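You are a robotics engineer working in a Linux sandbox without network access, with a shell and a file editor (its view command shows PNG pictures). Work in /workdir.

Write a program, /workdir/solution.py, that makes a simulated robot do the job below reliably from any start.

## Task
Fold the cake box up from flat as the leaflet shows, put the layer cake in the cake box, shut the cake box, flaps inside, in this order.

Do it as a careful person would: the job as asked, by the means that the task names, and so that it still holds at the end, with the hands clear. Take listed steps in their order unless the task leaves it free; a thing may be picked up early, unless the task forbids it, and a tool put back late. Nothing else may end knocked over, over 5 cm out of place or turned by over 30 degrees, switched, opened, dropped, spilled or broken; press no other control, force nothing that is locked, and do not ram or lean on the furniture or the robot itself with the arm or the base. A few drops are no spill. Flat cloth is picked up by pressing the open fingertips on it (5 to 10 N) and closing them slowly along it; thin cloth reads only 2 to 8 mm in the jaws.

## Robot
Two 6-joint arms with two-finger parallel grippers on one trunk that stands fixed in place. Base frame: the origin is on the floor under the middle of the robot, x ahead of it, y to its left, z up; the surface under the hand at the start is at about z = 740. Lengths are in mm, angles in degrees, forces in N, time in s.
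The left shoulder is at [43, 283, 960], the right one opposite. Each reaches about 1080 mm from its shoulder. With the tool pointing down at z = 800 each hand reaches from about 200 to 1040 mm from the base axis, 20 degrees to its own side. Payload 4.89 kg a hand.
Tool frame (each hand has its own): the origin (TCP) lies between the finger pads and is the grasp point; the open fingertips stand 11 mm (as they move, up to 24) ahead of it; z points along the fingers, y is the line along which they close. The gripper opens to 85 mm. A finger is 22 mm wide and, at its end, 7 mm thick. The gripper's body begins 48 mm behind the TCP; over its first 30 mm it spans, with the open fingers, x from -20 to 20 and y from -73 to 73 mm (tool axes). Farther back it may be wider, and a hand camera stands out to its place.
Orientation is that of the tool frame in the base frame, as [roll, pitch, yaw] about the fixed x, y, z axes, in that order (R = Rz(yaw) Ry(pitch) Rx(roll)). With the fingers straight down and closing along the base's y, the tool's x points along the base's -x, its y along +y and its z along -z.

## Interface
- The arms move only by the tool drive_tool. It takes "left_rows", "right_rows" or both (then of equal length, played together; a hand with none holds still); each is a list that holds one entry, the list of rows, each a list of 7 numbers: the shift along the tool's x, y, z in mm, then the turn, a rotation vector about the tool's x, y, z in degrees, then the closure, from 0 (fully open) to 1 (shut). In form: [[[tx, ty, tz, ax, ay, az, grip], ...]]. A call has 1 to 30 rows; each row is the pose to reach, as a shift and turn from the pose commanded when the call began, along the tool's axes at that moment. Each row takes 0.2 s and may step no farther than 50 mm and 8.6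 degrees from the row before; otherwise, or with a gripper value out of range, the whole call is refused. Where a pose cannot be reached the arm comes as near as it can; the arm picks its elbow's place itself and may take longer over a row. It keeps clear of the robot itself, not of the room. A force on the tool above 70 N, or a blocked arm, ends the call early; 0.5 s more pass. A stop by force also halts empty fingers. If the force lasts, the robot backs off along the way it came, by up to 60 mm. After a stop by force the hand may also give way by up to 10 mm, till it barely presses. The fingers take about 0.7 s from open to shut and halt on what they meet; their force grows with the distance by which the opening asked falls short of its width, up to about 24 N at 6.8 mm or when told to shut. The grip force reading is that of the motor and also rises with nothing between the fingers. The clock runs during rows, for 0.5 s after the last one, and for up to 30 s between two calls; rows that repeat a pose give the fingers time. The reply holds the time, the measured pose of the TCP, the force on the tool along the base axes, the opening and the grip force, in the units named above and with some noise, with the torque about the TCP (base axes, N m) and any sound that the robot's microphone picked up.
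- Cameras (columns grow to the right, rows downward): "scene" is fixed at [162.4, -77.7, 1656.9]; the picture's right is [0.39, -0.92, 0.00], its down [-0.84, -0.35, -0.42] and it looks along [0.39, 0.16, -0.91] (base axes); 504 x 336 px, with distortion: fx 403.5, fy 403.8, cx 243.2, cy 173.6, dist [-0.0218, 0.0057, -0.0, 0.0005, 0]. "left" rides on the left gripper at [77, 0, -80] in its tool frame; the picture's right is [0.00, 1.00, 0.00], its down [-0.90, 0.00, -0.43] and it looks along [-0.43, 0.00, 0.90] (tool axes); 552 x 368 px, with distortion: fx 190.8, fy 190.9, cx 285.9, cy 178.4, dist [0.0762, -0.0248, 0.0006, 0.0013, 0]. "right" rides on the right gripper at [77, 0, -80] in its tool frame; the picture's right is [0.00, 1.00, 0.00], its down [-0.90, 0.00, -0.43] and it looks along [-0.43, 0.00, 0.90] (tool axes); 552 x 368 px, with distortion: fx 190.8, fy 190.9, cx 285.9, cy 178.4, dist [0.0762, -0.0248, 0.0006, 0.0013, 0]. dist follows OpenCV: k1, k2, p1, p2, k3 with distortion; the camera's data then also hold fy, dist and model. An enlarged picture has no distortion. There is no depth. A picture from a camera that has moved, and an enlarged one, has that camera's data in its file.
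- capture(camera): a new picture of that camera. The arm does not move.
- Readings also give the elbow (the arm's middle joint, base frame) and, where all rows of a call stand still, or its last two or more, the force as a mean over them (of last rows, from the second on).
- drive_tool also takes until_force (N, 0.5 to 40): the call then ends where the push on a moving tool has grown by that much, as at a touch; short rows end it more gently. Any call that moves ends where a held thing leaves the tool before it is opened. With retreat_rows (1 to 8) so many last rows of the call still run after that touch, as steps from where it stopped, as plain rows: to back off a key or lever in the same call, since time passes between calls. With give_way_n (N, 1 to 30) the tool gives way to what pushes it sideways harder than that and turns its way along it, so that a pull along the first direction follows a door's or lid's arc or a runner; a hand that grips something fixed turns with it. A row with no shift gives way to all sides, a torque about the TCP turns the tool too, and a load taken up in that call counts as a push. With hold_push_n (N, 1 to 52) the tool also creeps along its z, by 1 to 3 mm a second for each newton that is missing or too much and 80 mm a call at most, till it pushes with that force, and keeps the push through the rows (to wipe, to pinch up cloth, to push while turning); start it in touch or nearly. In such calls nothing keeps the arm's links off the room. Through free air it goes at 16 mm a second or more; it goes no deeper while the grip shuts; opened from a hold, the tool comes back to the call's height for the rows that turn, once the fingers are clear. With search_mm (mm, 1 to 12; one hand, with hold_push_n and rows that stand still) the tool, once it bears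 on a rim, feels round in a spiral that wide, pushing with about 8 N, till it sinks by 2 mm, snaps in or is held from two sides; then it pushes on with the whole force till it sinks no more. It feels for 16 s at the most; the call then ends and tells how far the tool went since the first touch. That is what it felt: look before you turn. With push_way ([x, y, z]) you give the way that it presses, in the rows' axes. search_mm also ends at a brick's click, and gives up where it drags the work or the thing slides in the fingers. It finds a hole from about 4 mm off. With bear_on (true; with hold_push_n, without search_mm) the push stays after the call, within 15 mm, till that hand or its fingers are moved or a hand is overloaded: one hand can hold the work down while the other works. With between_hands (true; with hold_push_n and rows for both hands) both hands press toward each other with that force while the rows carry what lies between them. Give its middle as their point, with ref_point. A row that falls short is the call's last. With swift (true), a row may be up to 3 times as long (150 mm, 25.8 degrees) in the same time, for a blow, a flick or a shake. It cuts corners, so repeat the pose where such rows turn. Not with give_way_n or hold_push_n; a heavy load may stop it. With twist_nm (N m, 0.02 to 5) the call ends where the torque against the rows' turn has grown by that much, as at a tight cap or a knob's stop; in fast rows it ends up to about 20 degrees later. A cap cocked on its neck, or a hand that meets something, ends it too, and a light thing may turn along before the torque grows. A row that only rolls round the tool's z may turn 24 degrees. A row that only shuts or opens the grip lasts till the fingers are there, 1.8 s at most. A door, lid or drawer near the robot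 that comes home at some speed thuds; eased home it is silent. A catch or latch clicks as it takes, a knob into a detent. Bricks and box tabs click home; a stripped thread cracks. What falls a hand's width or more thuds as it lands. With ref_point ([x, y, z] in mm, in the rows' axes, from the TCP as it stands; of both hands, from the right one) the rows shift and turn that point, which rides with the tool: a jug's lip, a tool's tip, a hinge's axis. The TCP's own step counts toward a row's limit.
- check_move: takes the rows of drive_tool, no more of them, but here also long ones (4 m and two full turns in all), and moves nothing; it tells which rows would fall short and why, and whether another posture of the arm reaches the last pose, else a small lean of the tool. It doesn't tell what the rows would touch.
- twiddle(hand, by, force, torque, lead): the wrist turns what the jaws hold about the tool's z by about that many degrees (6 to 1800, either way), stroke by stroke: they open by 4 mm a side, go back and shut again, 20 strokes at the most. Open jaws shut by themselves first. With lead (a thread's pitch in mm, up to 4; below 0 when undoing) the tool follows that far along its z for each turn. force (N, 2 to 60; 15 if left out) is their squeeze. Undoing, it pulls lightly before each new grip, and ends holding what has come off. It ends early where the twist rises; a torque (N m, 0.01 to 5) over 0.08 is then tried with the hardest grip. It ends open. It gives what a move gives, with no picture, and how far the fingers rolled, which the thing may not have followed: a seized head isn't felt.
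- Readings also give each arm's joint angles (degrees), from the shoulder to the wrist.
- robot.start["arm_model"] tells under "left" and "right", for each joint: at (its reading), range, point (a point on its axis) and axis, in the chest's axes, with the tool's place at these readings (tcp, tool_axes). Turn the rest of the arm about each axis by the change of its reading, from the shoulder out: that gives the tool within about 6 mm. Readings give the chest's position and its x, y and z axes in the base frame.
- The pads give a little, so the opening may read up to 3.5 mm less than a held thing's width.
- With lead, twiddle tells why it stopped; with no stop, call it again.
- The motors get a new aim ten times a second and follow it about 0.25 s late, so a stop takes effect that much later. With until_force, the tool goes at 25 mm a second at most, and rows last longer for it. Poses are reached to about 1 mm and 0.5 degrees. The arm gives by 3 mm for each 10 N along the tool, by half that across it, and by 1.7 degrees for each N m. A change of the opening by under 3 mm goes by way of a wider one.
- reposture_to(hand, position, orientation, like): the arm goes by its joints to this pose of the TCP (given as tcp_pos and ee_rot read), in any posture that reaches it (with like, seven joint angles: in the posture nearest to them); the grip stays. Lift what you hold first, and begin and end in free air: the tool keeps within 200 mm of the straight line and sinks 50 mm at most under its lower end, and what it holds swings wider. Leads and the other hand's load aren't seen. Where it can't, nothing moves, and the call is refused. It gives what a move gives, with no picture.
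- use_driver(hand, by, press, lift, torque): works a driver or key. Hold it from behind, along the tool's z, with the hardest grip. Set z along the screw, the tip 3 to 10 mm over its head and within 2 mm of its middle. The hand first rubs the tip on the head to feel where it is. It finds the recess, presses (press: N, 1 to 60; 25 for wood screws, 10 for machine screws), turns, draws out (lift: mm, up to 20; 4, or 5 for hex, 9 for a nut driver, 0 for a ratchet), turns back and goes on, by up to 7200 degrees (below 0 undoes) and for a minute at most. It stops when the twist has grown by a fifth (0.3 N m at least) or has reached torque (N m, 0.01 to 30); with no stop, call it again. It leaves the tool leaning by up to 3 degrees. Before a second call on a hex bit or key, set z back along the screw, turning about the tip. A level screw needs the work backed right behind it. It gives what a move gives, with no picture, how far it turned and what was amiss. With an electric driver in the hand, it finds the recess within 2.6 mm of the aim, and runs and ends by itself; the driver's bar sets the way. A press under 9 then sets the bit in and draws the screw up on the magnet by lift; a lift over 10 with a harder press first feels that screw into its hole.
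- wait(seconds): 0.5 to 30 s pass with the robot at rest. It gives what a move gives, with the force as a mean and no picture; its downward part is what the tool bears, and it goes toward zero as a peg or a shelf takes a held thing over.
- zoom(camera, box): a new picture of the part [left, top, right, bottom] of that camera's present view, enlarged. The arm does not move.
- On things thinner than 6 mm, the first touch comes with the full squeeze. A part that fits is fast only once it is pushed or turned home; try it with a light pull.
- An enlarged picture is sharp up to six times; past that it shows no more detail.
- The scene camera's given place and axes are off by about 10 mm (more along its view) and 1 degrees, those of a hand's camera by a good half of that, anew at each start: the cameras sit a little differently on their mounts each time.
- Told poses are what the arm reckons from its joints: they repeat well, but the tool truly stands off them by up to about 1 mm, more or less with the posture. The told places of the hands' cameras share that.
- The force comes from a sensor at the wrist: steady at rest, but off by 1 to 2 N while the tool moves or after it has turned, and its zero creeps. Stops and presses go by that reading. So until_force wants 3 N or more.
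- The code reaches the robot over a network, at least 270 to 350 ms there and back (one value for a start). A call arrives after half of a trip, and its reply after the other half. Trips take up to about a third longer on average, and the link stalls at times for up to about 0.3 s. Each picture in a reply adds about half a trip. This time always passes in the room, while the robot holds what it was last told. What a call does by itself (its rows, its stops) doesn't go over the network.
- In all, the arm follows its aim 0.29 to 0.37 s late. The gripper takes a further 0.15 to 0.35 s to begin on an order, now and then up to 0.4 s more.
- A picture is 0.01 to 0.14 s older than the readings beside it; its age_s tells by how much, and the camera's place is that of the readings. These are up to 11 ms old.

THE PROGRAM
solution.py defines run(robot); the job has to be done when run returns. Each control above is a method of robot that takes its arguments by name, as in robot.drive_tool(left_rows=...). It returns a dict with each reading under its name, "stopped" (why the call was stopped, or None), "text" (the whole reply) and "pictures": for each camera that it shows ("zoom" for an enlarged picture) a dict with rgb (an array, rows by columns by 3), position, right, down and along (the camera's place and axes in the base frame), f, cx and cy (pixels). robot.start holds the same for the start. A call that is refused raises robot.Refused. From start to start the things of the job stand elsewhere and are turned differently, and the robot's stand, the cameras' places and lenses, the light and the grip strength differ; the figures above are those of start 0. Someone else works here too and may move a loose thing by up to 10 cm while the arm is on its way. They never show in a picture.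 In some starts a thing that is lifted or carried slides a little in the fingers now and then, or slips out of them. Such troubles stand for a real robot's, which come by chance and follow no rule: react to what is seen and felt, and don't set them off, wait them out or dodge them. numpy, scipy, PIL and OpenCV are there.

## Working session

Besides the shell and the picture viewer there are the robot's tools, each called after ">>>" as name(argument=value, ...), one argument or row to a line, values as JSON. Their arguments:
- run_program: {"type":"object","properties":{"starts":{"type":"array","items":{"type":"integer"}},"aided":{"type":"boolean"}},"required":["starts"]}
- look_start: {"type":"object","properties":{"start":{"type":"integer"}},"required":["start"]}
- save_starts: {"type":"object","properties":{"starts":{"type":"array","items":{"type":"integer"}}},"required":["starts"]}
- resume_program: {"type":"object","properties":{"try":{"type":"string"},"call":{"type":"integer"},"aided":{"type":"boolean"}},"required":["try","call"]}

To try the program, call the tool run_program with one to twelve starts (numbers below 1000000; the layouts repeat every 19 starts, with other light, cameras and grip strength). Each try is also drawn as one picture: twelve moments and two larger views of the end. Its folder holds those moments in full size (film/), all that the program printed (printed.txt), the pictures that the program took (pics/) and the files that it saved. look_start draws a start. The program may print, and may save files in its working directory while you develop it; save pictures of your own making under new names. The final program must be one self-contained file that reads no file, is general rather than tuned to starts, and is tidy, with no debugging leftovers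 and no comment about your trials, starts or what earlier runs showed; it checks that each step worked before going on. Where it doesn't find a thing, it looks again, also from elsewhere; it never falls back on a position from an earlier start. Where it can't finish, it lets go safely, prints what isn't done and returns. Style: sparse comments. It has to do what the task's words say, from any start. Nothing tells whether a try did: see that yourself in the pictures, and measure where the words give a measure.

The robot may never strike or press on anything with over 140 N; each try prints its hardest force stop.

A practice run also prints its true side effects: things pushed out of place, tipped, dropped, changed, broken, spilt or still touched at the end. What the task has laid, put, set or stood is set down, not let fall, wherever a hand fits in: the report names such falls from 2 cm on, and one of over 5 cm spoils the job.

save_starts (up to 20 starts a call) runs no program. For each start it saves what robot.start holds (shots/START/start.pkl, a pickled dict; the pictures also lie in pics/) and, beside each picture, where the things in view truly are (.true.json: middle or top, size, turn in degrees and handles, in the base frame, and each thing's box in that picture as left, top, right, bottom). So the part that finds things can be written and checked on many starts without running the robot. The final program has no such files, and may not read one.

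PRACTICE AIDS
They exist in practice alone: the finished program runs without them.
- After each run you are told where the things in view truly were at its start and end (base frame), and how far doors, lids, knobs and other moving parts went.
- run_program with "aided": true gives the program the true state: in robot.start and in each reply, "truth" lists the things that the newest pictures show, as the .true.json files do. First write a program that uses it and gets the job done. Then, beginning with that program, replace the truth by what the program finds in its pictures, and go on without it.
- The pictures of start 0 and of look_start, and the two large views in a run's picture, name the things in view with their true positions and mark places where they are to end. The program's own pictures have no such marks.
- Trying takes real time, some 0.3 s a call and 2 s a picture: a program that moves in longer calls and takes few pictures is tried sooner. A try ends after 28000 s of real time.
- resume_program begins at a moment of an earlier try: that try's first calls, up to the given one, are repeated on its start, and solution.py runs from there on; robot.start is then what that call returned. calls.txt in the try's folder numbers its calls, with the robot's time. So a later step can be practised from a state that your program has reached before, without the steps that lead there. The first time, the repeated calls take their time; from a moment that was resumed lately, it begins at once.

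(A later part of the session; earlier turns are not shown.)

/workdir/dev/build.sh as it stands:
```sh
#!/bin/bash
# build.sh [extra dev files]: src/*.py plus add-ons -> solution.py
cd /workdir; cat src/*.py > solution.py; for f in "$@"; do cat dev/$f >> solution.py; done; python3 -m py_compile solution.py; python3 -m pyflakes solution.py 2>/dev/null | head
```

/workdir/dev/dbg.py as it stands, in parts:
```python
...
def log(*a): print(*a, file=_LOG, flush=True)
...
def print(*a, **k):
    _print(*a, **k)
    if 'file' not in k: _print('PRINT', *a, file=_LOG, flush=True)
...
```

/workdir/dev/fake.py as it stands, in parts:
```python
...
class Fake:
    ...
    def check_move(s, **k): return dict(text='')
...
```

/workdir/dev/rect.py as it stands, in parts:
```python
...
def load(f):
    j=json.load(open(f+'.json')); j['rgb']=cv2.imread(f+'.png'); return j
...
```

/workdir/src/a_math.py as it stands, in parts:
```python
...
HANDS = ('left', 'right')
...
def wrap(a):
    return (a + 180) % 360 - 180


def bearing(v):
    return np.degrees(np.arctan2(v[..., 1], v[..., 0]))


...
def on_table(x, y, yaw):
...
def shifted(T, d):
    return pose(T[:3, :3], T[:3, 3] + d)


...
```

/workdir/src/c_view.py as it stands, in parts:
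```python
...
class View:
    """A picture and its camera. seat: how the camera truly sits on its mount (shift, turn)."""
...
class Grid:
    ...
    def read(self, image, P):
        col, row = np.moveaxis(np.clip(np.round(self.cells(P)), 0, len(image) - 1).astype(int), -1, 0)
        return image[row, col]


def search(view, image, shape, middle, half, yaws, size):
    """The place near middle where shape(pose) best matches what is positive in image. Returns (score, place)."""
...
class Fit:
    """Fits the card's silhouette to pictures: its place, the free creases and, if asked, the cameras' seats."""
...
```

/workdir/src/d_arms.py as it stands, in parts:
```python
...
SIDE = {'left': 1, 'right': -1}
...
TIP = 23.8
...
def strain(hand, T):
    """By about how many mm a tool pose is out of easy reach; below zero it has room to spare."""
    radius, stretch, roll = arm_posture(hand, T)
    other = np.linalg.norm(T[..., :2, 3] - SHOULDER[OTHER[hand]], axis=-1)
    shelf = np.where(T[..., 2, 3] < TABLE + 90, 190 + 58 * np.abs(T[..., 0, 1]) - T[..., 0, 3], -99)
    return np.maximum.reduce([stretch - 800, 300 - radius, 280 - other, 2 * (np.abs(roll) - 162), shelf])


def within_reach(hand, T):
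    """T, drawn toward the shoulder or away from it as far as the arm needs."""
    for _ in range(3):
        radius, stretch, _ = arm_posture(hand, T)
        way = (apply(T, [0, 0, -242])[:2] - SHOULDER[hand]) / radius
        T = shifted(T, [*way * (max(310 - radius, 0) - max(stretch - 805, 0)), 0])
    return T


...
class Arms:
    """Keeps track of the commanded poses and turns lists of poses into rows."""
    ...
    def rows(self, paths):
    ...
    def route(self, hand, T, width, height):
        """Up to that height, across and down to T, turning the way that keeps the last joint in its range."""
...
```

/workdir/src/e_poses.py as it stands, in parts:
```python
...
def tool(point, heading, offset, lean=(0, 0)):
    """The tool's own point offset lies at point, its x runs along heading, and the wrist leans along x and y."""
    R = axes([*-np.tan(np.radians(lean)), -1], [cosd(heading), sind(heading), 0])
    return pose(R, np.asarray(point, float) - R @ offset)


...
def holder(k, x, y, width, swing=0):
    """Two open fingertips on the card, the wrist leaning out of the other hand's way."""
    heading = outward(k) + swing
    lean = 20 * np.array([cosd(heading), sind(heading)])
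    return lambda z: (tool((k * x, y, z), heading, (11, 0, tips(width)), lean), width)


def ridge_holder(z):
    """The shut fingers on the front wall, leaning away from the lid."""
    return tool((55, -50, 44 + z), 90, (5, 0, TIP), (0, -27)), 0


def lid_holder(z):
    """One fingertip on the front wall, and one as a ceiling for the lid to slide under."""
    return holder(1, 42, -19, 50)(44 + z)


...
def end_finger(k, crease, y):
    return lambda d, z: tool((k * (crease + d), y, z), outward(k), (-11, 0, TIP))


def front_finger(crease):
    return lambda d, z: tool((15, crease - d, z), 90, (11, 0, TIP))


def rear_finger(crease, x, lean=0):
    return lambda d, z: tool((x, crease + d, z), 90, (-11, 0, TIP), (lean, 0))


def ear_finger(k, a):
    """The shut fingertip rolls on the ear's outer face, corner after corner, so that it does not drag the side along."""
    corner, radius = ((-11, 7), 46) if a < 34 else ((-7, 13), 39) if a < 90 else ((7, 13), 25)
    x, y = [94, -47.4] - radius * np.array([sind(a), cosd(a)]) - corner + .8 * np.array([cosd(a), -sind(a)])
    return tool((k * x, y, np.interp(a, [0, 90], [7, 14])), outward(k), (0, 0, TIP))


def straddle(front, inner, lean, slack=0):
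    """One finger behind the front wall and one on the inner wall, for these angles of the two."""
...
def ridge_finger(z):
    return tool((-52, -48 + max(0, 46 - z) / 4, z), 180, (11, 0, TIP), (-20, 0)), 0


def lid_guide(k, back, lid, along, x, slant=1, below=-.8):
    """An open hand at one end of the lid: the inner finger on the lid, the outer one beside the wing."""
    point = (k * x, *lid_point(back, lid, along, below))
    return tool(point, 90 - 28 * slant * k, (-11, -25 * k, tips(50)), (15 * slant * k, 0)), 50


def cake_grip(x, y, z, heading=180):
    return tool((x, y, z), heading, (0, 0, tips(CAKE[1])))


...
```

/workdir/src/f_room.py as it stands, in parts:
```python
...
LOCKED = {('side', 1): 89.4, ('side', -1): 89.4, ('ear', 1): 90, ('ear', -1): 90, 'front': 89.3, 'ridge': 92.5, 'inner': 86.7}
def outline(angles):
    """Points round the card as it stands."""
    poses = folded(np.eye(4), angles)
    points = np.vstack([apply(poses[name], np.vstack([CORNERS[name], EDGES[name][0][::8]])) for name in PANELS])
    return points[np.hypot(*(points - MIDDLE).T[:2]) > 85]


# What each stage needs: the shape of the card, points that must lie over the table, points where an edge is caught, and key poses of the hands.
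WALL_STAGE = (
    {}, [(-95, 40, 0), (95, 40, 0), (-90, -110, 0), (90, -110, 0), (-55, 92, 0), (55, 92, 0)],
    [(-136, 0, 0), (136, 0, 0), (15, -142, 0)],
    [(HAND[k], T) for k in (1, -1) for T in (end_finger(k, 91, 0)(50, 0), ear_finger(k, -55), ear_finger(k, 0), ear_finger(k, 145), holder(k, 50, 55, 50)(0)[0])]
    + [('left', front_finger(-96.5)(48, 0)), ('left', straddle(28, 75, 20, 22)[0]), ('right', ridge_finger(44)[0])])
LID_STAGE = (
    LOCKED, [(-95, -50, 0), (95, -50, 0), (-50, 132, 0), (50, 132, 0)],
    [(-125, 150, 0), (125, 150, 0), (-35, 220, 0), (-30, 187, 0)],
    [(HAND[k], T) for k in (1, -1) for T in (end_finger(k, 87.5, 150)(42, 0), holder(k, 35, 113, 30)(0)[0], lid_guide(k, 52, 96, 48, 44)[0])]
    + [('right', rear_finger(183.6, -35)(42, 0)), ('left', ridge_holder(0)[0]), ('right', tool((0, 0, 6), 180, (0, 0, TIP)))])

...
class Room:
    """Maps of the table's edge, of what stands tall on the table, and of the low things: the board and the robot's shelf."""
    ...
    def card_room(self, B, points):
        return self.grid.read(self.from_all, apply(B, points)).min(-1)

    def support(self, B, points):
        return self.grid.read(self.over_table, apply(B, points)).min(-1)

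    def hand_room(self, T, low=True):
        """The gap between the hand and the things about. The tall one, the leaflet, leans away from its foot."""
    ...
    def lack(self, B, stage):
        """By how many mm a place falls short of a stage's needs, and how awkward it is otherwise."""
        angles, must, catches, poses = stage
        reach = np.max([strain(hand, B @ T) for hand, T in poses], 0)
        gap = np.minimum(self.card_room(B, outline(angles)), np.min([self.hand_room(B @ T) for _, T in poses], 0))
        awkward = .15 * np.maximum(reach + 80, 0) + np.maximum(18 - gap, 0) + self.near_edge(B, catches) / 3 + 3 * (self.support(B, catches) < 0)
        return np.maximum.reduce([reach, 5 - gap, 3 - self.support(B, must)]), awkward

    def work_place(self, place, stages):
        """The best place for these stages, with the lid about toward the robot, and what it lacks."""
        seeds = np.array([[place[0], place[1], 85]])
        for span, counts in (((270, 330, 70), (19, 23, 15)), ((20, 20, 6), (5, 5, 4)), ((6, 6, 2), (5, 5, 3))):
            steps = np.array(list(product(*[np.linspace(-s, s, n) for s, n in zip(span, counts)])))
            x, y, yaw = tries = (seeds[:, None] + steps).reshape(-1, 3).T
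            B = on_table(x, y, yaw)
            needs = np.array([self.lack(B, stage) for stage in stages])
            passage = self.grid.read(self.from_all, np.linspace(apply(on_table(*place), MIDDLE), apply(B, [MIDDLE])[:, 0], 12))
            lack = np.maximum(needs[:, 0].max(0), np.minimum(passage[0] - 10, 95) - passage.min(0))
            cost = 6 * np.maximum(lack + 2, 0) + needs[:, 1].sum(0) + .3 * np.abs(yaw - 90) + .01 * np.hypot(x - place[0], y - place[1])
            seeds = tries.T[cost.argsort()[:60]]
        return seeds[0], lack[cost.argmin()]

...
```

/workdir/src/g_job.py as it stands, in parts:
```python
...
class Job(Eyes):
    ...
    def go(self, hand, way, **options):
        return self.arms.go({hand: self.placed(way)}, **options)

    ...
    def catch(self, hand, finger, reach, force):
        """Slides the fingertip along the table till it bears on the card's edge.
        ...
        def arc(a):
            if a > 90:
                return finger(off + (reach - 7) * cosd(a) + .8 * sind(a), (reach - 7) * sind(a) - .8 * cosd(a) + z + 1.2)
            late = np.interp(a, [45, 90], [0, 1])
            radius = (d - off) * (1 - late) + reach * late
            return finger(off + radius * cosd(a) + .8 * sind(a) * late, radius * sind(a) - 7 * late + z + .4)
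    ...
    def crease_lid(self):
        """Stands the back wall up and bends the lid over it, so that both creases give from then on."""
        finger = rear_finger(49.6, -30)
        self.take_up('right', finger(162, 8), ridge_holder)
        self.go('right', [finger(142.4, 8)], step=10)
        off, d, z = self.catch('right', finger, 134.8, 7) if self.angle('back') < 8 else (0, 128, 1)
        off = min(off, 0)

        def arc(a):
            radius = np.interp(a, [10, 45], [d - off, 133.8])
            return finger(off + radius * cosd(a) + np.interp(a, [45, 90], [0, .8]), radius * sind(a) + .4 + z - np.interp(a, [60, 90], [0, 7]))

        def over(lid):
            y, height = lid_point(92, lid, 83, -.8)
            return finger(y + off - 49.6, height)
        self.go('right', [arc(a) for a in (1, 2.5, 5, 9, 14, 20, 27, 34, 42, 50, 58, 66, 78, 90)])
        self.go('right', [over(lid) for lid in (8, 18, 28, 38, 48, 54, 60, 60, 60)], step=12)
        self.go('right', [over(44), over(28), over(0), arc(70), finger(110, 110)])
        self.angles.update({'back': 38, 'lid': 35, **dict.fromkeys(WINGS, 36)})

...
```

```bash
cd /workdir; sed -i 's/if self.arms.width(.right.) < CAKE\[1\] - 2.6:/if self.arms.width("right") < CAKE[1] - 3.1:/' src/g_job.py; sed -i "s/width(\"right\")/width('right')/" src/g_job.py; dev/build.sh dbg.py; python3 dev/fake.py 19 | grep -v glance | tail -26 | cut -c1-150; python3 dev/t3.py
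```

```text
    down at 3.0 [752.0, 782.0]
  look #173 t255 [551.4 114.1 88.9] err[110.7 46.0 128.9] sh1.00 s+=89/-0 s-=89/-0 e-=90/-0 ridge=92/-0 inner=87/-0 front=89/-0 w+=44/0 w-=45/0 flap=6
    cake in True err[-128.5 218.1 -50.0] [-0.1 4.0 0.0]
crease_lid [] #173
  look #187 t280 [551.7 114.0 88.9] err[111.0 46.1 128.9] sh1.00 s+=89/-0 s-=89/-0 e-=90/-0 ridge=92/-0 inner=87/-0 front=89/-0 w+=36/0 w-=36/0 flap=6
tuck_lid [] #187
    guide (56, 44, 68, 69, 0.6) l[7.0 7.0 1.5] r[-7.0 7.0 1.5] err[111.1 46.0 128.9] 
    guide (56, 44, 68, 44) l[7.0 7.0 1.5] r[-7.0 7.0 1.5] err[111.1 46.0 128.9] 
    guide (52, 95, 47.5, 44) l[7.0 0.0 1.5] r[-7.0 0.0 1.5] err[111.1 46.0 128.9] 
    guide (52, 95, 47.5, 57) l[7.0 0.0 1.5] r[-7.0 0.0 1.5] err[111.1 46.0 128.9] 
    guide (52, 118, 48, 58) l[7.0 0.0 1.5] r[-7.0 0.0 1.5] err[111.1 46.0 128.9] 
    guide (52, 118, 48, 58, 1, -15) l[7.0 0.0 1.5] r[-7.0 0.0 1.5] err[111.1 46.0 128.9] 
  look #200 t302 [551.8 113.8 88.9] err[111.2 46.1 128.9] sh1.00 s+=89/-0 s-=89/-0 e-=90/-0 ridge=92/-0 inner=87/-0 front=89/-0 w+=88/0 w-=88/0 flap=6
push_home [] #200
    go left tip[30.7 -19.0 50.0] l[0.0 0.0 1.5] r[0.0 7.0 1.5] err[111.1 46.0 128.9] 
    go right tip[-8.0 98.9 17.8] l[0.0 0.0 1.5] r[0.0 7.0 1.5] err[111.2 46.0 128.9] 
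    go right tip[-8.0 62.9 32.0] l[0.0 0.0 1.5] r[0.0 7.0 1.5] err[111.2 46.0 128.9] 
    go right tip[-8.0 61.4 32.0] l[0.0 0.0 1.5] r[0.0 7.0 1.5] err[111.2 46.0 128.9] 
    go right tip[-8.0 59.9 32.0] l[0.0 0.0 1.5] r[0.0 7.0 1.5] err[111.2 46.0 128.9] 
    go right tip[-8.0 58.4 32.0] l[0.0 0.0 1.5] r[0.0 7.0 1.5] err[111.2 46.0 128.9] 
    go right tip[-8.0 56.9 32.0] l[0.0 0.0 1.5] r[0.0 7.0 1.5] err[111.2 46.0 128.9] 
    go right tip[-8.0 80.9 32.0] l[0.0 0.0 1.5] r[0.0 7.0 1.5] err[111.2 46.0 128.9] 
  look #216 t327 [552.0 113.8 88.9] err[111.4 46.2 128.9] sh1.00 s+=89/-0 s-=89/-0 e-=90/-0 ridge=92/-0 inner=87/-0 front=89/-0 w+=88/0 w-=88/0 flap=9
PRINT The box is folded up and shut, with the cake in it.
end #217 t330 
 9.600291967391968
19 goal [505. 138. 105.] -13 -13 fold 1 (1, 'right', 0, 0) slide  5l minclr 15 1.4s 
20 goal [432. 264.  73.] 20 -14 fold 5 (1, 'right', 0, -55) slide  6l minclr 12 1.8s (array([469., 170.,  77.]), np.float64(-4.772873413278205))
21 goal [481.  90. 113.] -14 -14 fold 7 (-1, 'left', 0, 0) slide  8l minclr 18 1.4s 
22 goal [530. 117.  75.] -14 -14 fold -1 (1, 'right', 0, -30) slide  6r minclr 24 1.4s 
23 goal [537. 100. 115.] -13 -13 fold 2 (1, 'right', 0, 30) slide  5r minclr 16 1.4s 
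24 goal [551. 264.  91.] -14 -14 fold 4 (1, 'right', 0, 0) slide  12l minclr 20 1.3s 
25 goal [527. 262.  91.] -14 -14 fold 3 (-1, 'left', 0, 0) slide  5l minclr 24 1.4s 
26 goal [451. 120.  65.] -2 -2 fold -0 (1, 'right', 0, 0) slide  9r minclr 24 1.3s 
27 goal [458.  77.  91.] -12 -12 fold 4 (1, 'right', 0, 30) slide  5r minclr 14 1.4s 
28 goal [415. 440.  91.] 10 -13 fold 52 (-1, 'left', 22, 0) slide  46r minclr -2 1.7s (array([445., 134., 121.]), np.float64(-4.607162504311162))
32 goal [759. 152.  17.] 23 3 fold 16 (-1, 'left', 0, 0) slide  20l minclr 12 1.7s (array([719.,  76.,  15.]), np.float64(7.0))
34 goal [720. 112.  17.] 0 -4 fold 13 (-1, 'left', -22, -55) slide  3l minclr 14 1.2s (array([727., 108., 101.]), np.float64(-3.787599563598633))
```

View /workdir/pics/m.png

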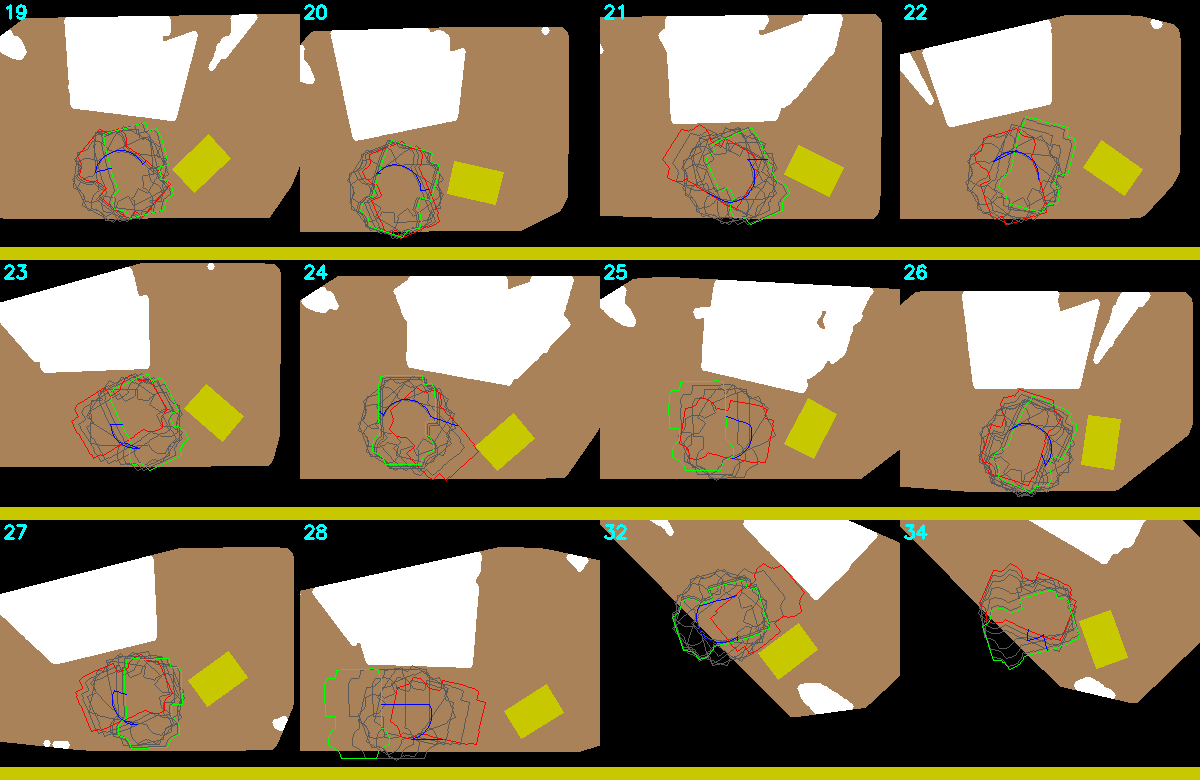

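```bash
cd /workdir; cat > dev/t4.py <<'E'
exec(open('/workdir/dev/off.py').read())
np.set_printoptions(precision=0)
def room_for(s):
    d=pickle.load(open(f'/workdir/runs/043_start{s}/data.pkl','rb'))
    T={k['name']:k for v in d['views'] for k in v['truth']}
    tp=lambda n:np.array([*T[n]['centre'][:2],T[n]['yaw']],float)
    V=[View(v['pic'],v['hand'],np.zeros(6)) for v in d['views']]
    f=Fit(V,tp('cake box')+[4,-3,2],{},calibrate=True)
    return Room(V,f.place,tp('cake board')),f.place,T
def why(r,p,stage):
    B=on_table(*p); angles,must,catches,poses=stage
    out=[f'card {5-r.card_room(B,outline(angles)):.0f}',f'sup {3-r.support(B,must):.0f}']
    for i,(h,T) in enumerate(poses):
        a,b=strain(h,B@T),5-r.hand_room(B@T)
        if a>-8: out.append(f'reach{i}{h[0]} {a:.0f}')
        if b>-5: out.append(f'gap{i}{h[0]} {b:.0f}')
    return ' '.join(out)
if __name__=='__main__':
  for s,box in ((32,(640,860,-20,330)),(34,(640,860,-20,330)),(28,(360,620,-160,200))):
    r,place,T=room_for(s); print(s,T['cake board']['centre'],T['cake board']['yaw'],T['box leaflet']['centre'],T['box leaflet']['yaw'])
    for name,stage in (('W',WALL_STAGE),('L',LID_STAGE)):
      for yaw in (0,20,45,60,75,90,110,130,150):
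        x,y=[a.ravel() for a in np.meshgrid(np.arange(box[0],box[1],4),np.arange(box[2],box[3],4))]
        l=r.lack(on_table(x,y,np.full(x.shape,yaw)),stage)[0]; i=l.argmin()
        if l[i]<16: print('  ',name,yaw,x[i],y[i],f'{l[i]:.0f}',why(r,(x[i],y[i],yaw),stage))
E
python3 dev/t4.py
```

```text
32 [625.0, -81.0, 746.0] -53.0 [1043.0, -116.0, 873.0] -136.0
   W 20 756 156 5 card -23 sup 5 reach1l -3 gap6r 0 reach11l 4
   W 45 712 144 12 card -4 sup 12 gap5r 12 gap6r 12 reach11l 10
   W 90 720 132 12 card 12 sup 10 reach11l 9
   L 20 712 72 12 card 12 sup 12 reach0l -8 reach7l 10
   L 45 700 76 16 card 12 sup 15 reach7l 16
   L 75 724 88 15 card 14 sup 12 gap3r 11 reach7l 15
   L 110 764 172 12 card 11 sup 7 gap3r 7 reach8r 12Traceback (most recent call last):
  File "/workdir/dev/t4.py", line 20, in <module>
    r,place,T=room_for(s); print(s,T['cake board']['centre'],T['cake board']['yaw'],T['box leaflet']['centre'],T['box leaflet']['yaw'])
                                                                                    ~^^^^^^^^^^^^^^^
KeyError: 'box leaflet'
```

```bash
cd /workdir; python3 - <<'E'
def sub(path, old, new, count=1):
    s=open(path).read(); assert old in s, (path, old[:60]); open(path,'w').write(s.replace(old,new,count))
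f='src/f_room.py'
sub(f,"[(-95, 40, 0), (95, 40, 0), (-90, -110, 0), (90, -110, 0), (-55, 92, 0), (55, 92, 0)]","[(k * x, y, 0) for k in (1, -1) for x, y in ((90, -90), (80, 35), (58, 64))]")
sub(f,"[(-95, -50, 0), (95, -50, 0), (-50, 132, 0), (50, 132, 0)]","[(k * x, y, 0) for k in (1, -1) for x, y in ((90, -50), (85, 45), (38, 120))]")
sub('src/d_arms.py',"stretch - 800, 300 - radius","stretch - 805, 300 - radius")
sub('src/d_arms.py',"max(stretch - 805, 0)","max(stretch - 808, 0)")
sub('dev/t4.py',"; print(s,T['cake board']['centre'],T['cake board']['yaw'],T['box leaflet']['centre'],T['box leaflet']['yaw'])","; print(s)")
E
python3 dev/t4.py
```

```text
32
   W 20 756 168 -6 card -30 sup -6 reach4l -7 reach11l -7
   W 45 716 164 -1 card -19 sup -1 gap5r -2 gap6r -2 reach11l -1
   W 60 712 160 10 card -13 sup 10 gap5r 9 reach11l 6
   W 75 708 140 7 card 7 sup 7 gap5r 6 reach11l 6
   W 90 716 140 3 card 3 sup 1 reach11l -2
   L 20 716 84 3 card 3 sup 1 reach0l -6 reach7l 2
   L 45 700 84 7 card 7 sup 7 reach7l 7
   L 60 708 84 11 card 11 sup 10 reach7l 11
   L 75 728 108 7 card 1 sup 7 gap3r -2 reach7l 7
   L 110 764 176 9 card 9 sup 5 gap3r 6 reach8r 9
34
   W 0 644 84 13 card 9 sup 12 reach0l 6 reach1l -5 reach3l -3 reach4l 13 gap6r 4 gap10l 12
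   W 20 712 116 -15 card -16 sup -15
   W 45 684 124 -9 card -11 sup -9
   W 60 684 120 -1 card -11 sup -1 gap6r -1 reach11l -3
   W 75 700 128 4 card -17 sup 1 gap6r 4 reach11l 3
   W 90 700 116 -6 card -21 sup -6
   W 110 704 120 -4 card -13 sup -4 reach7r -5
   W 130 672 112 7 card 3 sup 7 reach7r 3
   L 0 640 -8 14 card 12 sup -26 reach0l 14 reach1l 7
   L 20 640 -4 -6 card -16 sup -8 reach7l -6
   L 45 652 20 -1 card -1 sup -4 reach7l -2
   L 60 680 48 1 card -4 sup 1 gap3r -3 reach7l 1
   L 75 720 100 5 card -37 sup 5 gap3r 4 reach7l 2
   L 90 724 92 -15 card -41 sup -15
   L 110 756 144 -15 card -44 sup -15
   L 130 756 176 3 card -27 sup 1 gap3r 0 reach8r 3
   L 150 740 156 10 card 7 sup 10 reach5r 10 gap6r 8
28
   W 0 400 -16 9 card 7 sup -83 gap0l 6 gap4l -0 gap10l 9
   W 20 360 -12 10 card 9 sup -47 gap0l 10 gap1l 4 reach5r -7
   W 45 364 188 7 card 7 sup -51 gap1l 5 gap2l -4
   W 60 392 56 1 card -1 sup -79 gap1l 0 gap2l 0 gap10l -2 gap11l 1
   W 75 392 0 7 card 7 sup -87 gap5r 3 gap10l 6
   W 90 384 144 6 card 3 sup -91 reach4l -6 gap10l -3 gap11l 6
   W 110 400 112 2 card -1 sup -95 gap6r -4 gap7r 1 gap10l -2 gap11l 2
   W 130 380 24 3 card 3 sup -67 gap6r 1 gap7r -4
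   L 0 360 16 10 card -69 sup -43 reach0l 7 gap0l 10 reach1l -3
   L 20 404 -40 -10 card -37 sup -83
   L 45 484 -88 -13 card -13 sup -147
   L 60 452 -56 -9 card -11 sup -103
   L 75 452 -52 -8 card -9 sup -99
   L 90 424 -56 6 card 3 sup -75 gap3r 6 reach6r 3 gap6r -4 gap7l 4
   L 110 436 56 0 card -37 sup -83 reach0l -2 gap7l 0
   L 130 452 96 -9 card -9 sup -107
   L 150 436 168 -18 card -18 sup -111
```

```bash
cd /workdir; cat > dev/r.py <<'E'
def resume(spy):
    A = Arms(spy._r)
    H = lambda k: holder(k, 50, 55, 50)(0)
    pairs = {
        'side+': ((end_finger(1, 91, 0)(-35, 12), 0), holder(-1, 55, 0, 56)(0)),
        'side-': (holder(1, 55, 0, 56)(0), (end_finger(-1, 91, 0)(-35, 12), 0)),
        'ear+': ((ear_finger(1, 145), 0), H(-1)), 'ear-': (H(1), (ear_finger(-1, 145), 0)),
        'in0': ((front_finger(-96.5)(48, 0), 0), H(-1)), 'in1': ((front_finger(-96.5)(-35, 12), 0), H(-1)),
        'fr': ((front_finger(-49.5)(12, 45), 0), H(-1)), 'str': (straddle(90, 180, 0), H(-1)), 'rid': (straddle(90, 180, 0), ridge_finger(40)),
        'w+': ((end_finger(1, 87.5, 150)(0, 28), 0), holder(-1, 35, 113, 30)(0)), 'w-': (holder(1, 35, 113, 30)(0), (end_finger(-1, 87.5, 150)(0, 28), 0)),
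        'fl0': (holder(1, 30, 113, 30)(0), (rear_finger(183.6, -30)(40, 0), 0)), 'fl1': (holder(1, 30, 113, 30)(0), (rear_finger(183.6, -30)(-18, 21), 0)),
        'cake': ((tool((175, 39, 186), 0, (0, 0, TIP)), 0), (cake_grip(0, 4, 6), 52)), 'cake1': ((tool((175, 39, 186), 0, (0, 0, TIP)), 0), (cake_grip(0, 100, 40), 52)),
        'lid0': (ridge_holder(0), (rear_finger(49.6, -30)(140, 0), 0)), 'lid1': (ridge_holder(0), (rear_finger(49.6, -30)(-74, 82), 0)),
        'gd': (lid_guide(1, 52, 95, 48, 44), lid_guide(-1, 52, 95, 48, 44)),
        'home': (lid_holder(0), (rear_finger(49.6, -8, -15)(-3, 32), 0)), 'homeh': (lid_holder(65), (rear_finger(49.6, -8, -15)(20, 95), 0)),
    }
    for xy in ((420, 60), (500, 200), (715, 140)):
        for yaw in (35, 50, 60, 70, 80, 100, 110, 120, 135):
            B, bad = on_table(*xy, yaw), []
            for name, pair in pairs.items():
                ways = {}
                for hand, (T, w) in zip(HANDS, pair):
                    T = B @ T
                    far = shifted(T, [-60, 140 * SIDE[hand], 120])
                    ways[hand] = A.route(hand, far, w, 210)[2:] + [T]
                paths = A.paths(ways, 900, 170)
                text = spy._r.check_move(**A.rows(paths))['text']
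                n = len(paths['left'])
                for line in text.split('\n'):
                    m = re.search(r'(\w)\w+ hand would fall short: row ([\d, ]+) \(row \d+: (.*?); short by ([\d.]+)', line)
                    if m and str(n) in m.group(2).split(', '):
                        bad.append(f"{name}:{m.group(1)}{'M' if 'other arm' in line else m.group(3)[:7].replace('joint ', 'j')}{float(m.group(4)):.0f}")
            log(xy, yaw, ' '.join(bad))
E
dev/build.sh dbg.py r.py
```

```text
(no output)
```

>>> run_program(
  starts=[0],
  aided=true,
)

```text
start 0: the program ran to its end; ended at 178 s after 540 calls; force stops 0; side effects: none; picture: runs/048_start0/film.png
truly, at the start (base frame, mm): cake box middle [437.0, 150.0, 741.0], turned -40.0 degrees; layer cake middle [497.0, -134.0, 767.0], turned -42.0 degrees; cake box inside top [437.0, 151.0, 742.0], turned -40.0 degrees; cake board middle [497.0, -134.0, 746.0], turned -46.0 degrees; cake box lid middle [525.0, 256.0, 741.0], turned to 0.0 degrees (shut 90.0, open 0.0); cake box back wall middle [482.0, 204.0, 741.0], turned to 0.0 degrees (shut 90.0, open 0.0); cake box lid flap middle [566.0, 304.0, 741.0], turned to 0.0 degrees (shut 90.0, open 0.0); cake box right lid wing middle [606.0, 192.0, 741.0], turned to 0.0 degrees (shut 90.0, open 0.0); cake box left lid wing middle [449.0, 324.0, 741.0], turned to 0.0 degrees (shut 90.0, open 0.0); cake box right front ear middle [474.0, 22.0, 741.0], turned to -0.0 degrees (shut 90.0, open 0.0); cake box right side middle [522.0, 78.0, 741.0], turned to -0.0 degrees (shut 90.0, open 0.0); cake box left side middle [351.0, 223.0, 741.0], turned to -0.0 degrees (shut 90.0, open 0.0); box leaflet middle [782.0, 163.0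, 873.0], turned -97.0 degrees; cake box front wall middle [391.0, 96.0, 741.0], turned to -0.0 degrees (shut 90.0, open 0.0); cake box wall top middle [376.0, 78.0, 741.0], turned to -0.0 degrees (shut 90.0, open 0.0); cake box left front ear middle [303.0, 166.0, 741.0], turned to -0.0 degrees (shut 90.0, open 0.0)
truly, at the end (base frame, mm): cake box middle [437.0, 150.0, 741.0], turned -40.0 degrees; layer cake middle [497.0, -134.0, 767.0], turned -42.0 degrees; cake box inside top [437.0, 151.0, 742.0], turned -40.0 degrees; cake board middle [497.0, -134.0, 746.0], turned -46.0 degrees; cake box lid middle [525.0, 256.0, 741.0], turned to 0.0 degrees (shut 90.0, open 0.0); cake box back wall middle [482.0, 204.0, 741.0], turned to 0.0 degrees (shut 90.0, open 0.0); cake box lid flap middle [566.0, 304.0, 741.0], turned to 0.0 degrees (shut 90.0, open 0.0); cake box right lid wing middle [606.0, 192.0, 741.0], turned to 0.0 degrees (shut 90.0, open 0.0); cake box left lid wing middle [449.0, 324.0, 741.0], turned to 0.0 degrees (shut 90.0, open 0.0); cake box right front ear middle [474.0, 22.0, 741.0], turned to -0.0 degrees (shut 90.0, open 0.0); cake box right side middle [522.0, 78.0, 741.0], turned to -0.0 degrees (shut 90.0, open 0.0); cake box left side middle [351.0, 223.0, 741.0], turned to -0.0 degrees (shut 90.0, open 0.0); box leaflet middle [782.0, 163.0, 873.0], turned -97.0 degrees; cake box front wall middle [391.0, 96.0, 741.0], turned to -0.0 degrees (shut 90.0, open 0.0); cake box wall top middle [376.0, 78.0, 741.0], turned to -0.0 degrees (shut 90.0, open 0.0); cake box left front ear middle [303.0, 166.0, 741.0], turned to -0.0 degrees (shut 90.0, open 0.0)
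truly, parts that move: cake box lid turns from 90 (shut) to 0 (open) degrees: 0 at the start, 0 to 0 on the way, 0 at the end; cake box back wall turns from 90 (shut) to 0 (open) degrees: 0 at the start, 0 to 0 on the way, 0 at the end; cake box lid flap turns from 90 (shut) to 0 (open) degrees: 0 at the start, 0 to 0 on the way, 0 at the end; cake box right lid wing turns from 90 (shut) to 0 (open) degrees: 0 at the start, 0 to 0 on the way, 0 at the end; cake box left lid wing turns from 90 (shut) to 0 (open) degrees: 0 at the start, 0 to 0 on the way, 0 at the end; cake box right front ear turns from 90 (shut) to 0 (open) degrees: -0 at the start, -0 to -0 on the way, -0 at the end; cake box right side turns from 90 (shut) to 0 (open) degrees: -0 at the start, -0 to -0 on the way, -0 at the end; cake box left side turns from 90 (shut) to 0 (open) degrees: -0 at the start, -0 to -0 on the way, -0 at the end
```

```bash
cd /workdir; cat runs/048_start0/log.txt
```

```text
(420, 60) 35 fl0:rM42 fl1:lM12 fl1:rM23 lid1:lM38 lid1:rM56
(420, 60) 50 fl0:rthe arm79 lid1:rM6
(420, 60) 60 fl0:rthe arm79
(420, 60) 70 fl0:rthe arm79
(420, 60) 80 fl0:rthe arm79
(420, 60) 100 fl0:rthe arm79
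(420, 60) 110 w-:lthe arm191 fl0:rthe arm79
(420, 60) 120 
(420, 60) 135 
(500, 200) 35 in1:rM23 str:lM17 str:rM12 w+:lj66 fl0:rM61 fl1:lM56 fl1:rM38 lid1:lM74 lid1:rM74
(500, 200) 50 fl0:rM83 fl1:lM32 fl1:rM24 lid1:rM47
(500, 200) 60 fl0:lM177 fl0:rM185 lid1:rM20
(500, 200) 70 fl0:lM4 fl0:rM95 lid1:rM3
(500, 200) 80 
(500, 200) 100 
(500, 200) 110 
(500, 200) 120 
(500, 200) 135 
(715, 140) 35 in1:lM14 in1:rM20 fl0:rM55 fl1:lM41 fl1:rM36 lid0:lM65 lid1:lM74 lid1:rM74
(715, 140) 50 fl0:lM14 fl0:rM23 lid0:lM27 lid1:rM44
(715, 140) 60 fl0:lM11 lid0:lM18 lid1:rM18
(715, 140) 70 
(715, 140) 80 
(715, 140) 100 
(715, 140) 110 
(715, 140) 120 
(715, 140) 135 rid:rj38
end #0 t0 
```

```bash
cd /workdir; python3 - <<'E'
def sub(path, old, new, count=1):
    s=open(path).read(); assert old in s, (path, old[:60]); open(path,'w').write(s.replace(old,new,count))
f='src/f_room.py'
sub(f,"# What each stage needs: the shape of the card, points that must lie over the table, points where an edge is caught, and key poses of the hands.",
"# What each stage needs: the shape of the card, the least yaw at which the arms pass each other,\n# points that must lie over the table, points where an edge is caught, and key poses of the hands.")
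sub(f,"    {}, [(k * x","    {}, 55, [(k * x")
sub(f,"    LOCKED, [(k * x","    LOCKED, 80, [(k * x")
sub(f,"angles, must, catches, poses = stage","angles, yaw, must, catches, poses = stage")
sub(f,"[reach, 5 - gap, 3 - self.support(B, must)]","[reach, 5 - gap, 3 - self.support(B, must), 2 * (yaw - bearing(B[..., 0]))]")
sub(f,"np.maximum.reduce([reach, 5 - gap, 3 - self.support(B, must), 2 * (yaw - bearing(B[..., 0]))])","np.maximum.reduce([reach, 5 - gap, 3 - self.support(B, must), 2 * (np.abs(wrap(bearing(B[..., 0]) - (yaw + 130) / 2)) - (130 - yaw) / 2)])")
sub(f,"        return np.maximum.reduce([reach, 5 - gap, 3 - self.support(B, must), 2 * (np.abs(wrap(bearing(B[..., 0]) - (yaw + 130) / 2)) - (130 - yaw) / 2)]), awkward",
"        askew = 2 * (np.abs(wrap(bearing(B[..., 0]) - np.mean(yaws))) - np.ptp(yaws) / 2)\n        return np.maximum.reduce([reach, askew, 5 - gap, 3 - self.support(B, must)]), awkward")
sub(f,"angles, yaw, must","angles, yaws, must")
sub(f,"{}, 55, [","{}, (55, 132), [")
sub(f,"LOCKED, 80, [","LOCKED, (79, 132), [")
sub(f,"the least yaw at which","the yaws at which")
sub(f,"place[1], 85]","place[1], 92]")
sub(f,"((270, 330, 70), (19, 23, 15))","((260, 220, 36), (23, 19, 10))")
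sub(f,"rear_finger(183.6, -35)","rear_finger(183.6, -30)")
sub('dev/t4.py',"angles,must,catches","angles,yaws,must,catches")
sub('src/e_poses.py',"(5, 0, TIP), (0, -27))","(5, 0, TIP), (0, -22))")
g='src/g_job.py'
sub(g,'''        self.go('right', [over(lid) for lid in (8, 18, 28, 38, 48, 54, 60, 60, 60)], step=12)
        self.go('right', [over(44), over(28), over(0), arc(70), finger(110, 110)])
''','''        self.go('right', [over(lid) for lid in (8, 18, 28, 38, 47, 47)], step=12)
        self.go('left', [ridge_holder(10), shifted(ridge_holder(20)[0], [60, 0, 0])])
        self.go('right', [over(lid) for lid in (54, 61, 68, 68, 68)], step=12)
        self.go('right', [over(50), over(28), over(0), arc(70), finger(110, 110)])
''')
sub(g,"self.catch('right', finger, 134.8, 7)","self.catch('right', finger, 134.8, 6)")
E
python3 dev/t3.py
```

```text
19 goal [506. 137. 106.] -13 -13 fold 1 (1, 'right', 0, 0) slide  5l minclr 12 1.7s 
20 goal [436. 258.  74.] 20 -14 fold 6 (1, 'right', 0, -55) slide  6l minclr 22 1.9s (array([482., 178.,  80.]), np.float64(-2.0))
21 goal [479.  89. 112.] -14 -14 fold 7 (-1, 'left', 0, 0) slide  8l minclr 22 1.4s 
22 goal [517. 110.  90.] -14 -14 fold -1 (1, 'right', 0, -30) slide  6r minclr 40 1.5s 
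23 goal [533.  95. 114.] -14 -14 fold 2 (1, 'right', 0, 30) slide  5r minclr 18 1.5s 
24 goal [551. 266.  90.] -14 -14 fold 4 (1, 'right', 0, 0) slide  12l minclr 20 1.4s 
25 goal [528. 262.  90.] -13 -13 fold 3 (-1, 'left', 0, 0) slide  5l minclr 24 1.5s 
26 goal [444. 107.  80.] -0 -0 fold 0 (-1, 'left', 0, 0) slide  10r minclr 26 1.5s 
27 goal [461.  73.  90.] -10 -10 fold 4 (1, 'right', 0, 30) slide  5r minclr 18 1.6s 
28 goal [396.   6. 114.] 18 -1 fold 57 (-1, 'left', 22, 0) slide  51l minclr 2 1.9s (array([446.,  56., 110.]), np.float64(-12.023642587215022))
32 goal [715. 139.  88.] 15 1 fold 23 (-1, 'left', 0, 0) slide  28l minclr 7 1.8s (array([762., 141.,  78.]), np.float64(5.0))
34 goal [719. 124. 104.] -3 -3 fold 15 (-1, 'left', -22, -55) slide  6l minclr 18 1.6s 
```

```bash
cd /workdir && dev/build.sh dbg.py && wc -l solution.py src/*.py && timeout 550 python3 dev/fake.py 19 2>&1 | tail -30
```

```text
  1382 solution.py
    95 src/a_math.py
    71 src/b_card.py
   236 src/c_view.py
   165 src/d_arms.py
    79 src/e_poses.py
   141 src/f_room.py
   482 src/g_job.py
  2651 total
  look #173 t255 [552.0 112.6 89.9] err[112.1 45.3 129.9] sh1.00 s+=89/-0 s-=89/-0 e-=90/-0 ridge=92/-0 inner=87/-0 front=89/-0 w+=44/0 w-=45/0 flap=63/0
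    cake in True err[-127.1 217.4 -47.0] [-0.0 4.0 0.0]
crease_lid [] #173
    glance lr err[112.1 45.2 129.9] sh1.00 n412
    glance r err[112.2 45.2 129.9] sh1.00 n224
  look #189 t282 [552.2 112.5 89.9] err[112.3 45.4 129.9] sh1.00 s+=89/-0 s-=89/-0 e-=90/-0 ridge=92/-0 inner=87/-0 front=89/-0 w+=36/0 w-=36/0 flap=63/0 back=38/0 lid=35/0
tuck_lid [] #189
    glance lr err[112.5 45.2 129.9] sh1.00 n544
    guide (56, 44, 68, 69, 0.6) l[7.0 7.0 1.5] r[-7.0 7.0 1.5] err[112.5 45.2 129.9] 
    guide (56, 44, 68, 44) l[7.0 7.0 1.5] r[-7.0 7.0 1.5] err[112.5 45.2 129.9] 
    guide (52, 95, 47.5, 44) l[7.0 0.0 1.5] r[-7.0 0.0 1.5] err[112.5 45.2 129.9] 
    guide (52, 95, 47.5, 57) l[7.0 0.0 1.5] r[-7.0 0.0 1.5] err[112.5 45.2 129.9] 
    guide (52, 118, 48, 58) l[7.0 0.0 1.5] r[-7.0 0.0 1.5] err[112.5 45.2 129.9] 
    guide (52, 118, 48, 58, 1, -15) l[7.0 0.0 1.5] r[-7.0 0.0 1.5] err[112.5 45.2 129.9] 
  look #202 t304 [552.4 112.4 89.9] err[112.6 45.3 129.9] sh1.00 s+=89/-0 s-=89/-0 e-=90/-0 ridge=92/-0 inner=87/-0 front=89/-0 w+=88/0 w-=88/0 flap=63/0 back=51/0 lid=116/0
push_home [] #202
    glance lr err[112.5 45.3 130.0] sh1.00 n554
    go left tip[30.7 -19.0 50.0] l[0.0 0.0 1.5] r[0.0 7.0 1.5] err[112.5 45.3 130.0] 
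    glance r err[112.5 45.3 130.0] sh1.00 n262
    go right tip[-8.0 98.9 17.8] l[0.0 0.0 1.5] r[0.0 7.0 1.5] err[112.5 45.3 130.0] 
    go right tip[-8.0 62.9 32.0] l[0.0 0.0 1.5] r[0.0 7.0 1.5] err[112.5 45.3 130.0] 
    go right tip[-8.0 61.4 32.0] l[0.0 0.0 1.5] r[0.0 7.0 1.5] err[112.5 45.3 130.0] 
    go right tip[-8.0 59.9 32.0] l[0.0 0.0 1.5] r[0.0 7.0 1.5] err[112.5 45.3 130.0] 
    go right tip[-8.0 58.4 32.0] l[0.0 0.0 1.5] r[0.0 7.0 1.5] err[112.5 45.3 130.0] 
    go right tip[-8.0 56.9 32.0] l[0.0 0.0 1.5] r[0.0 7.0 1.5] err[112.5 45.3 130.0] 
    go right tip[-8.0 80.9 32.0] l[0.0 0.0 1.5] r[0.0 7.0 1.5] err[112.5 45.3 130.0] 
  look #218 t329 [552.6 112.3 90.0] err[112.8 45.5 130.0] sh1.00 s+=89/-0 s-=89/-0 e-=90/-0 ridge=92/-0 inner=87/-0 front=89/-0 w+=88/0 w-=88/0 flap=90/0 back=88/0 lid=92/0
PRINT The box is folded up and shut, with the cake in it.
end #219 t332 
 11.098162412643433
```

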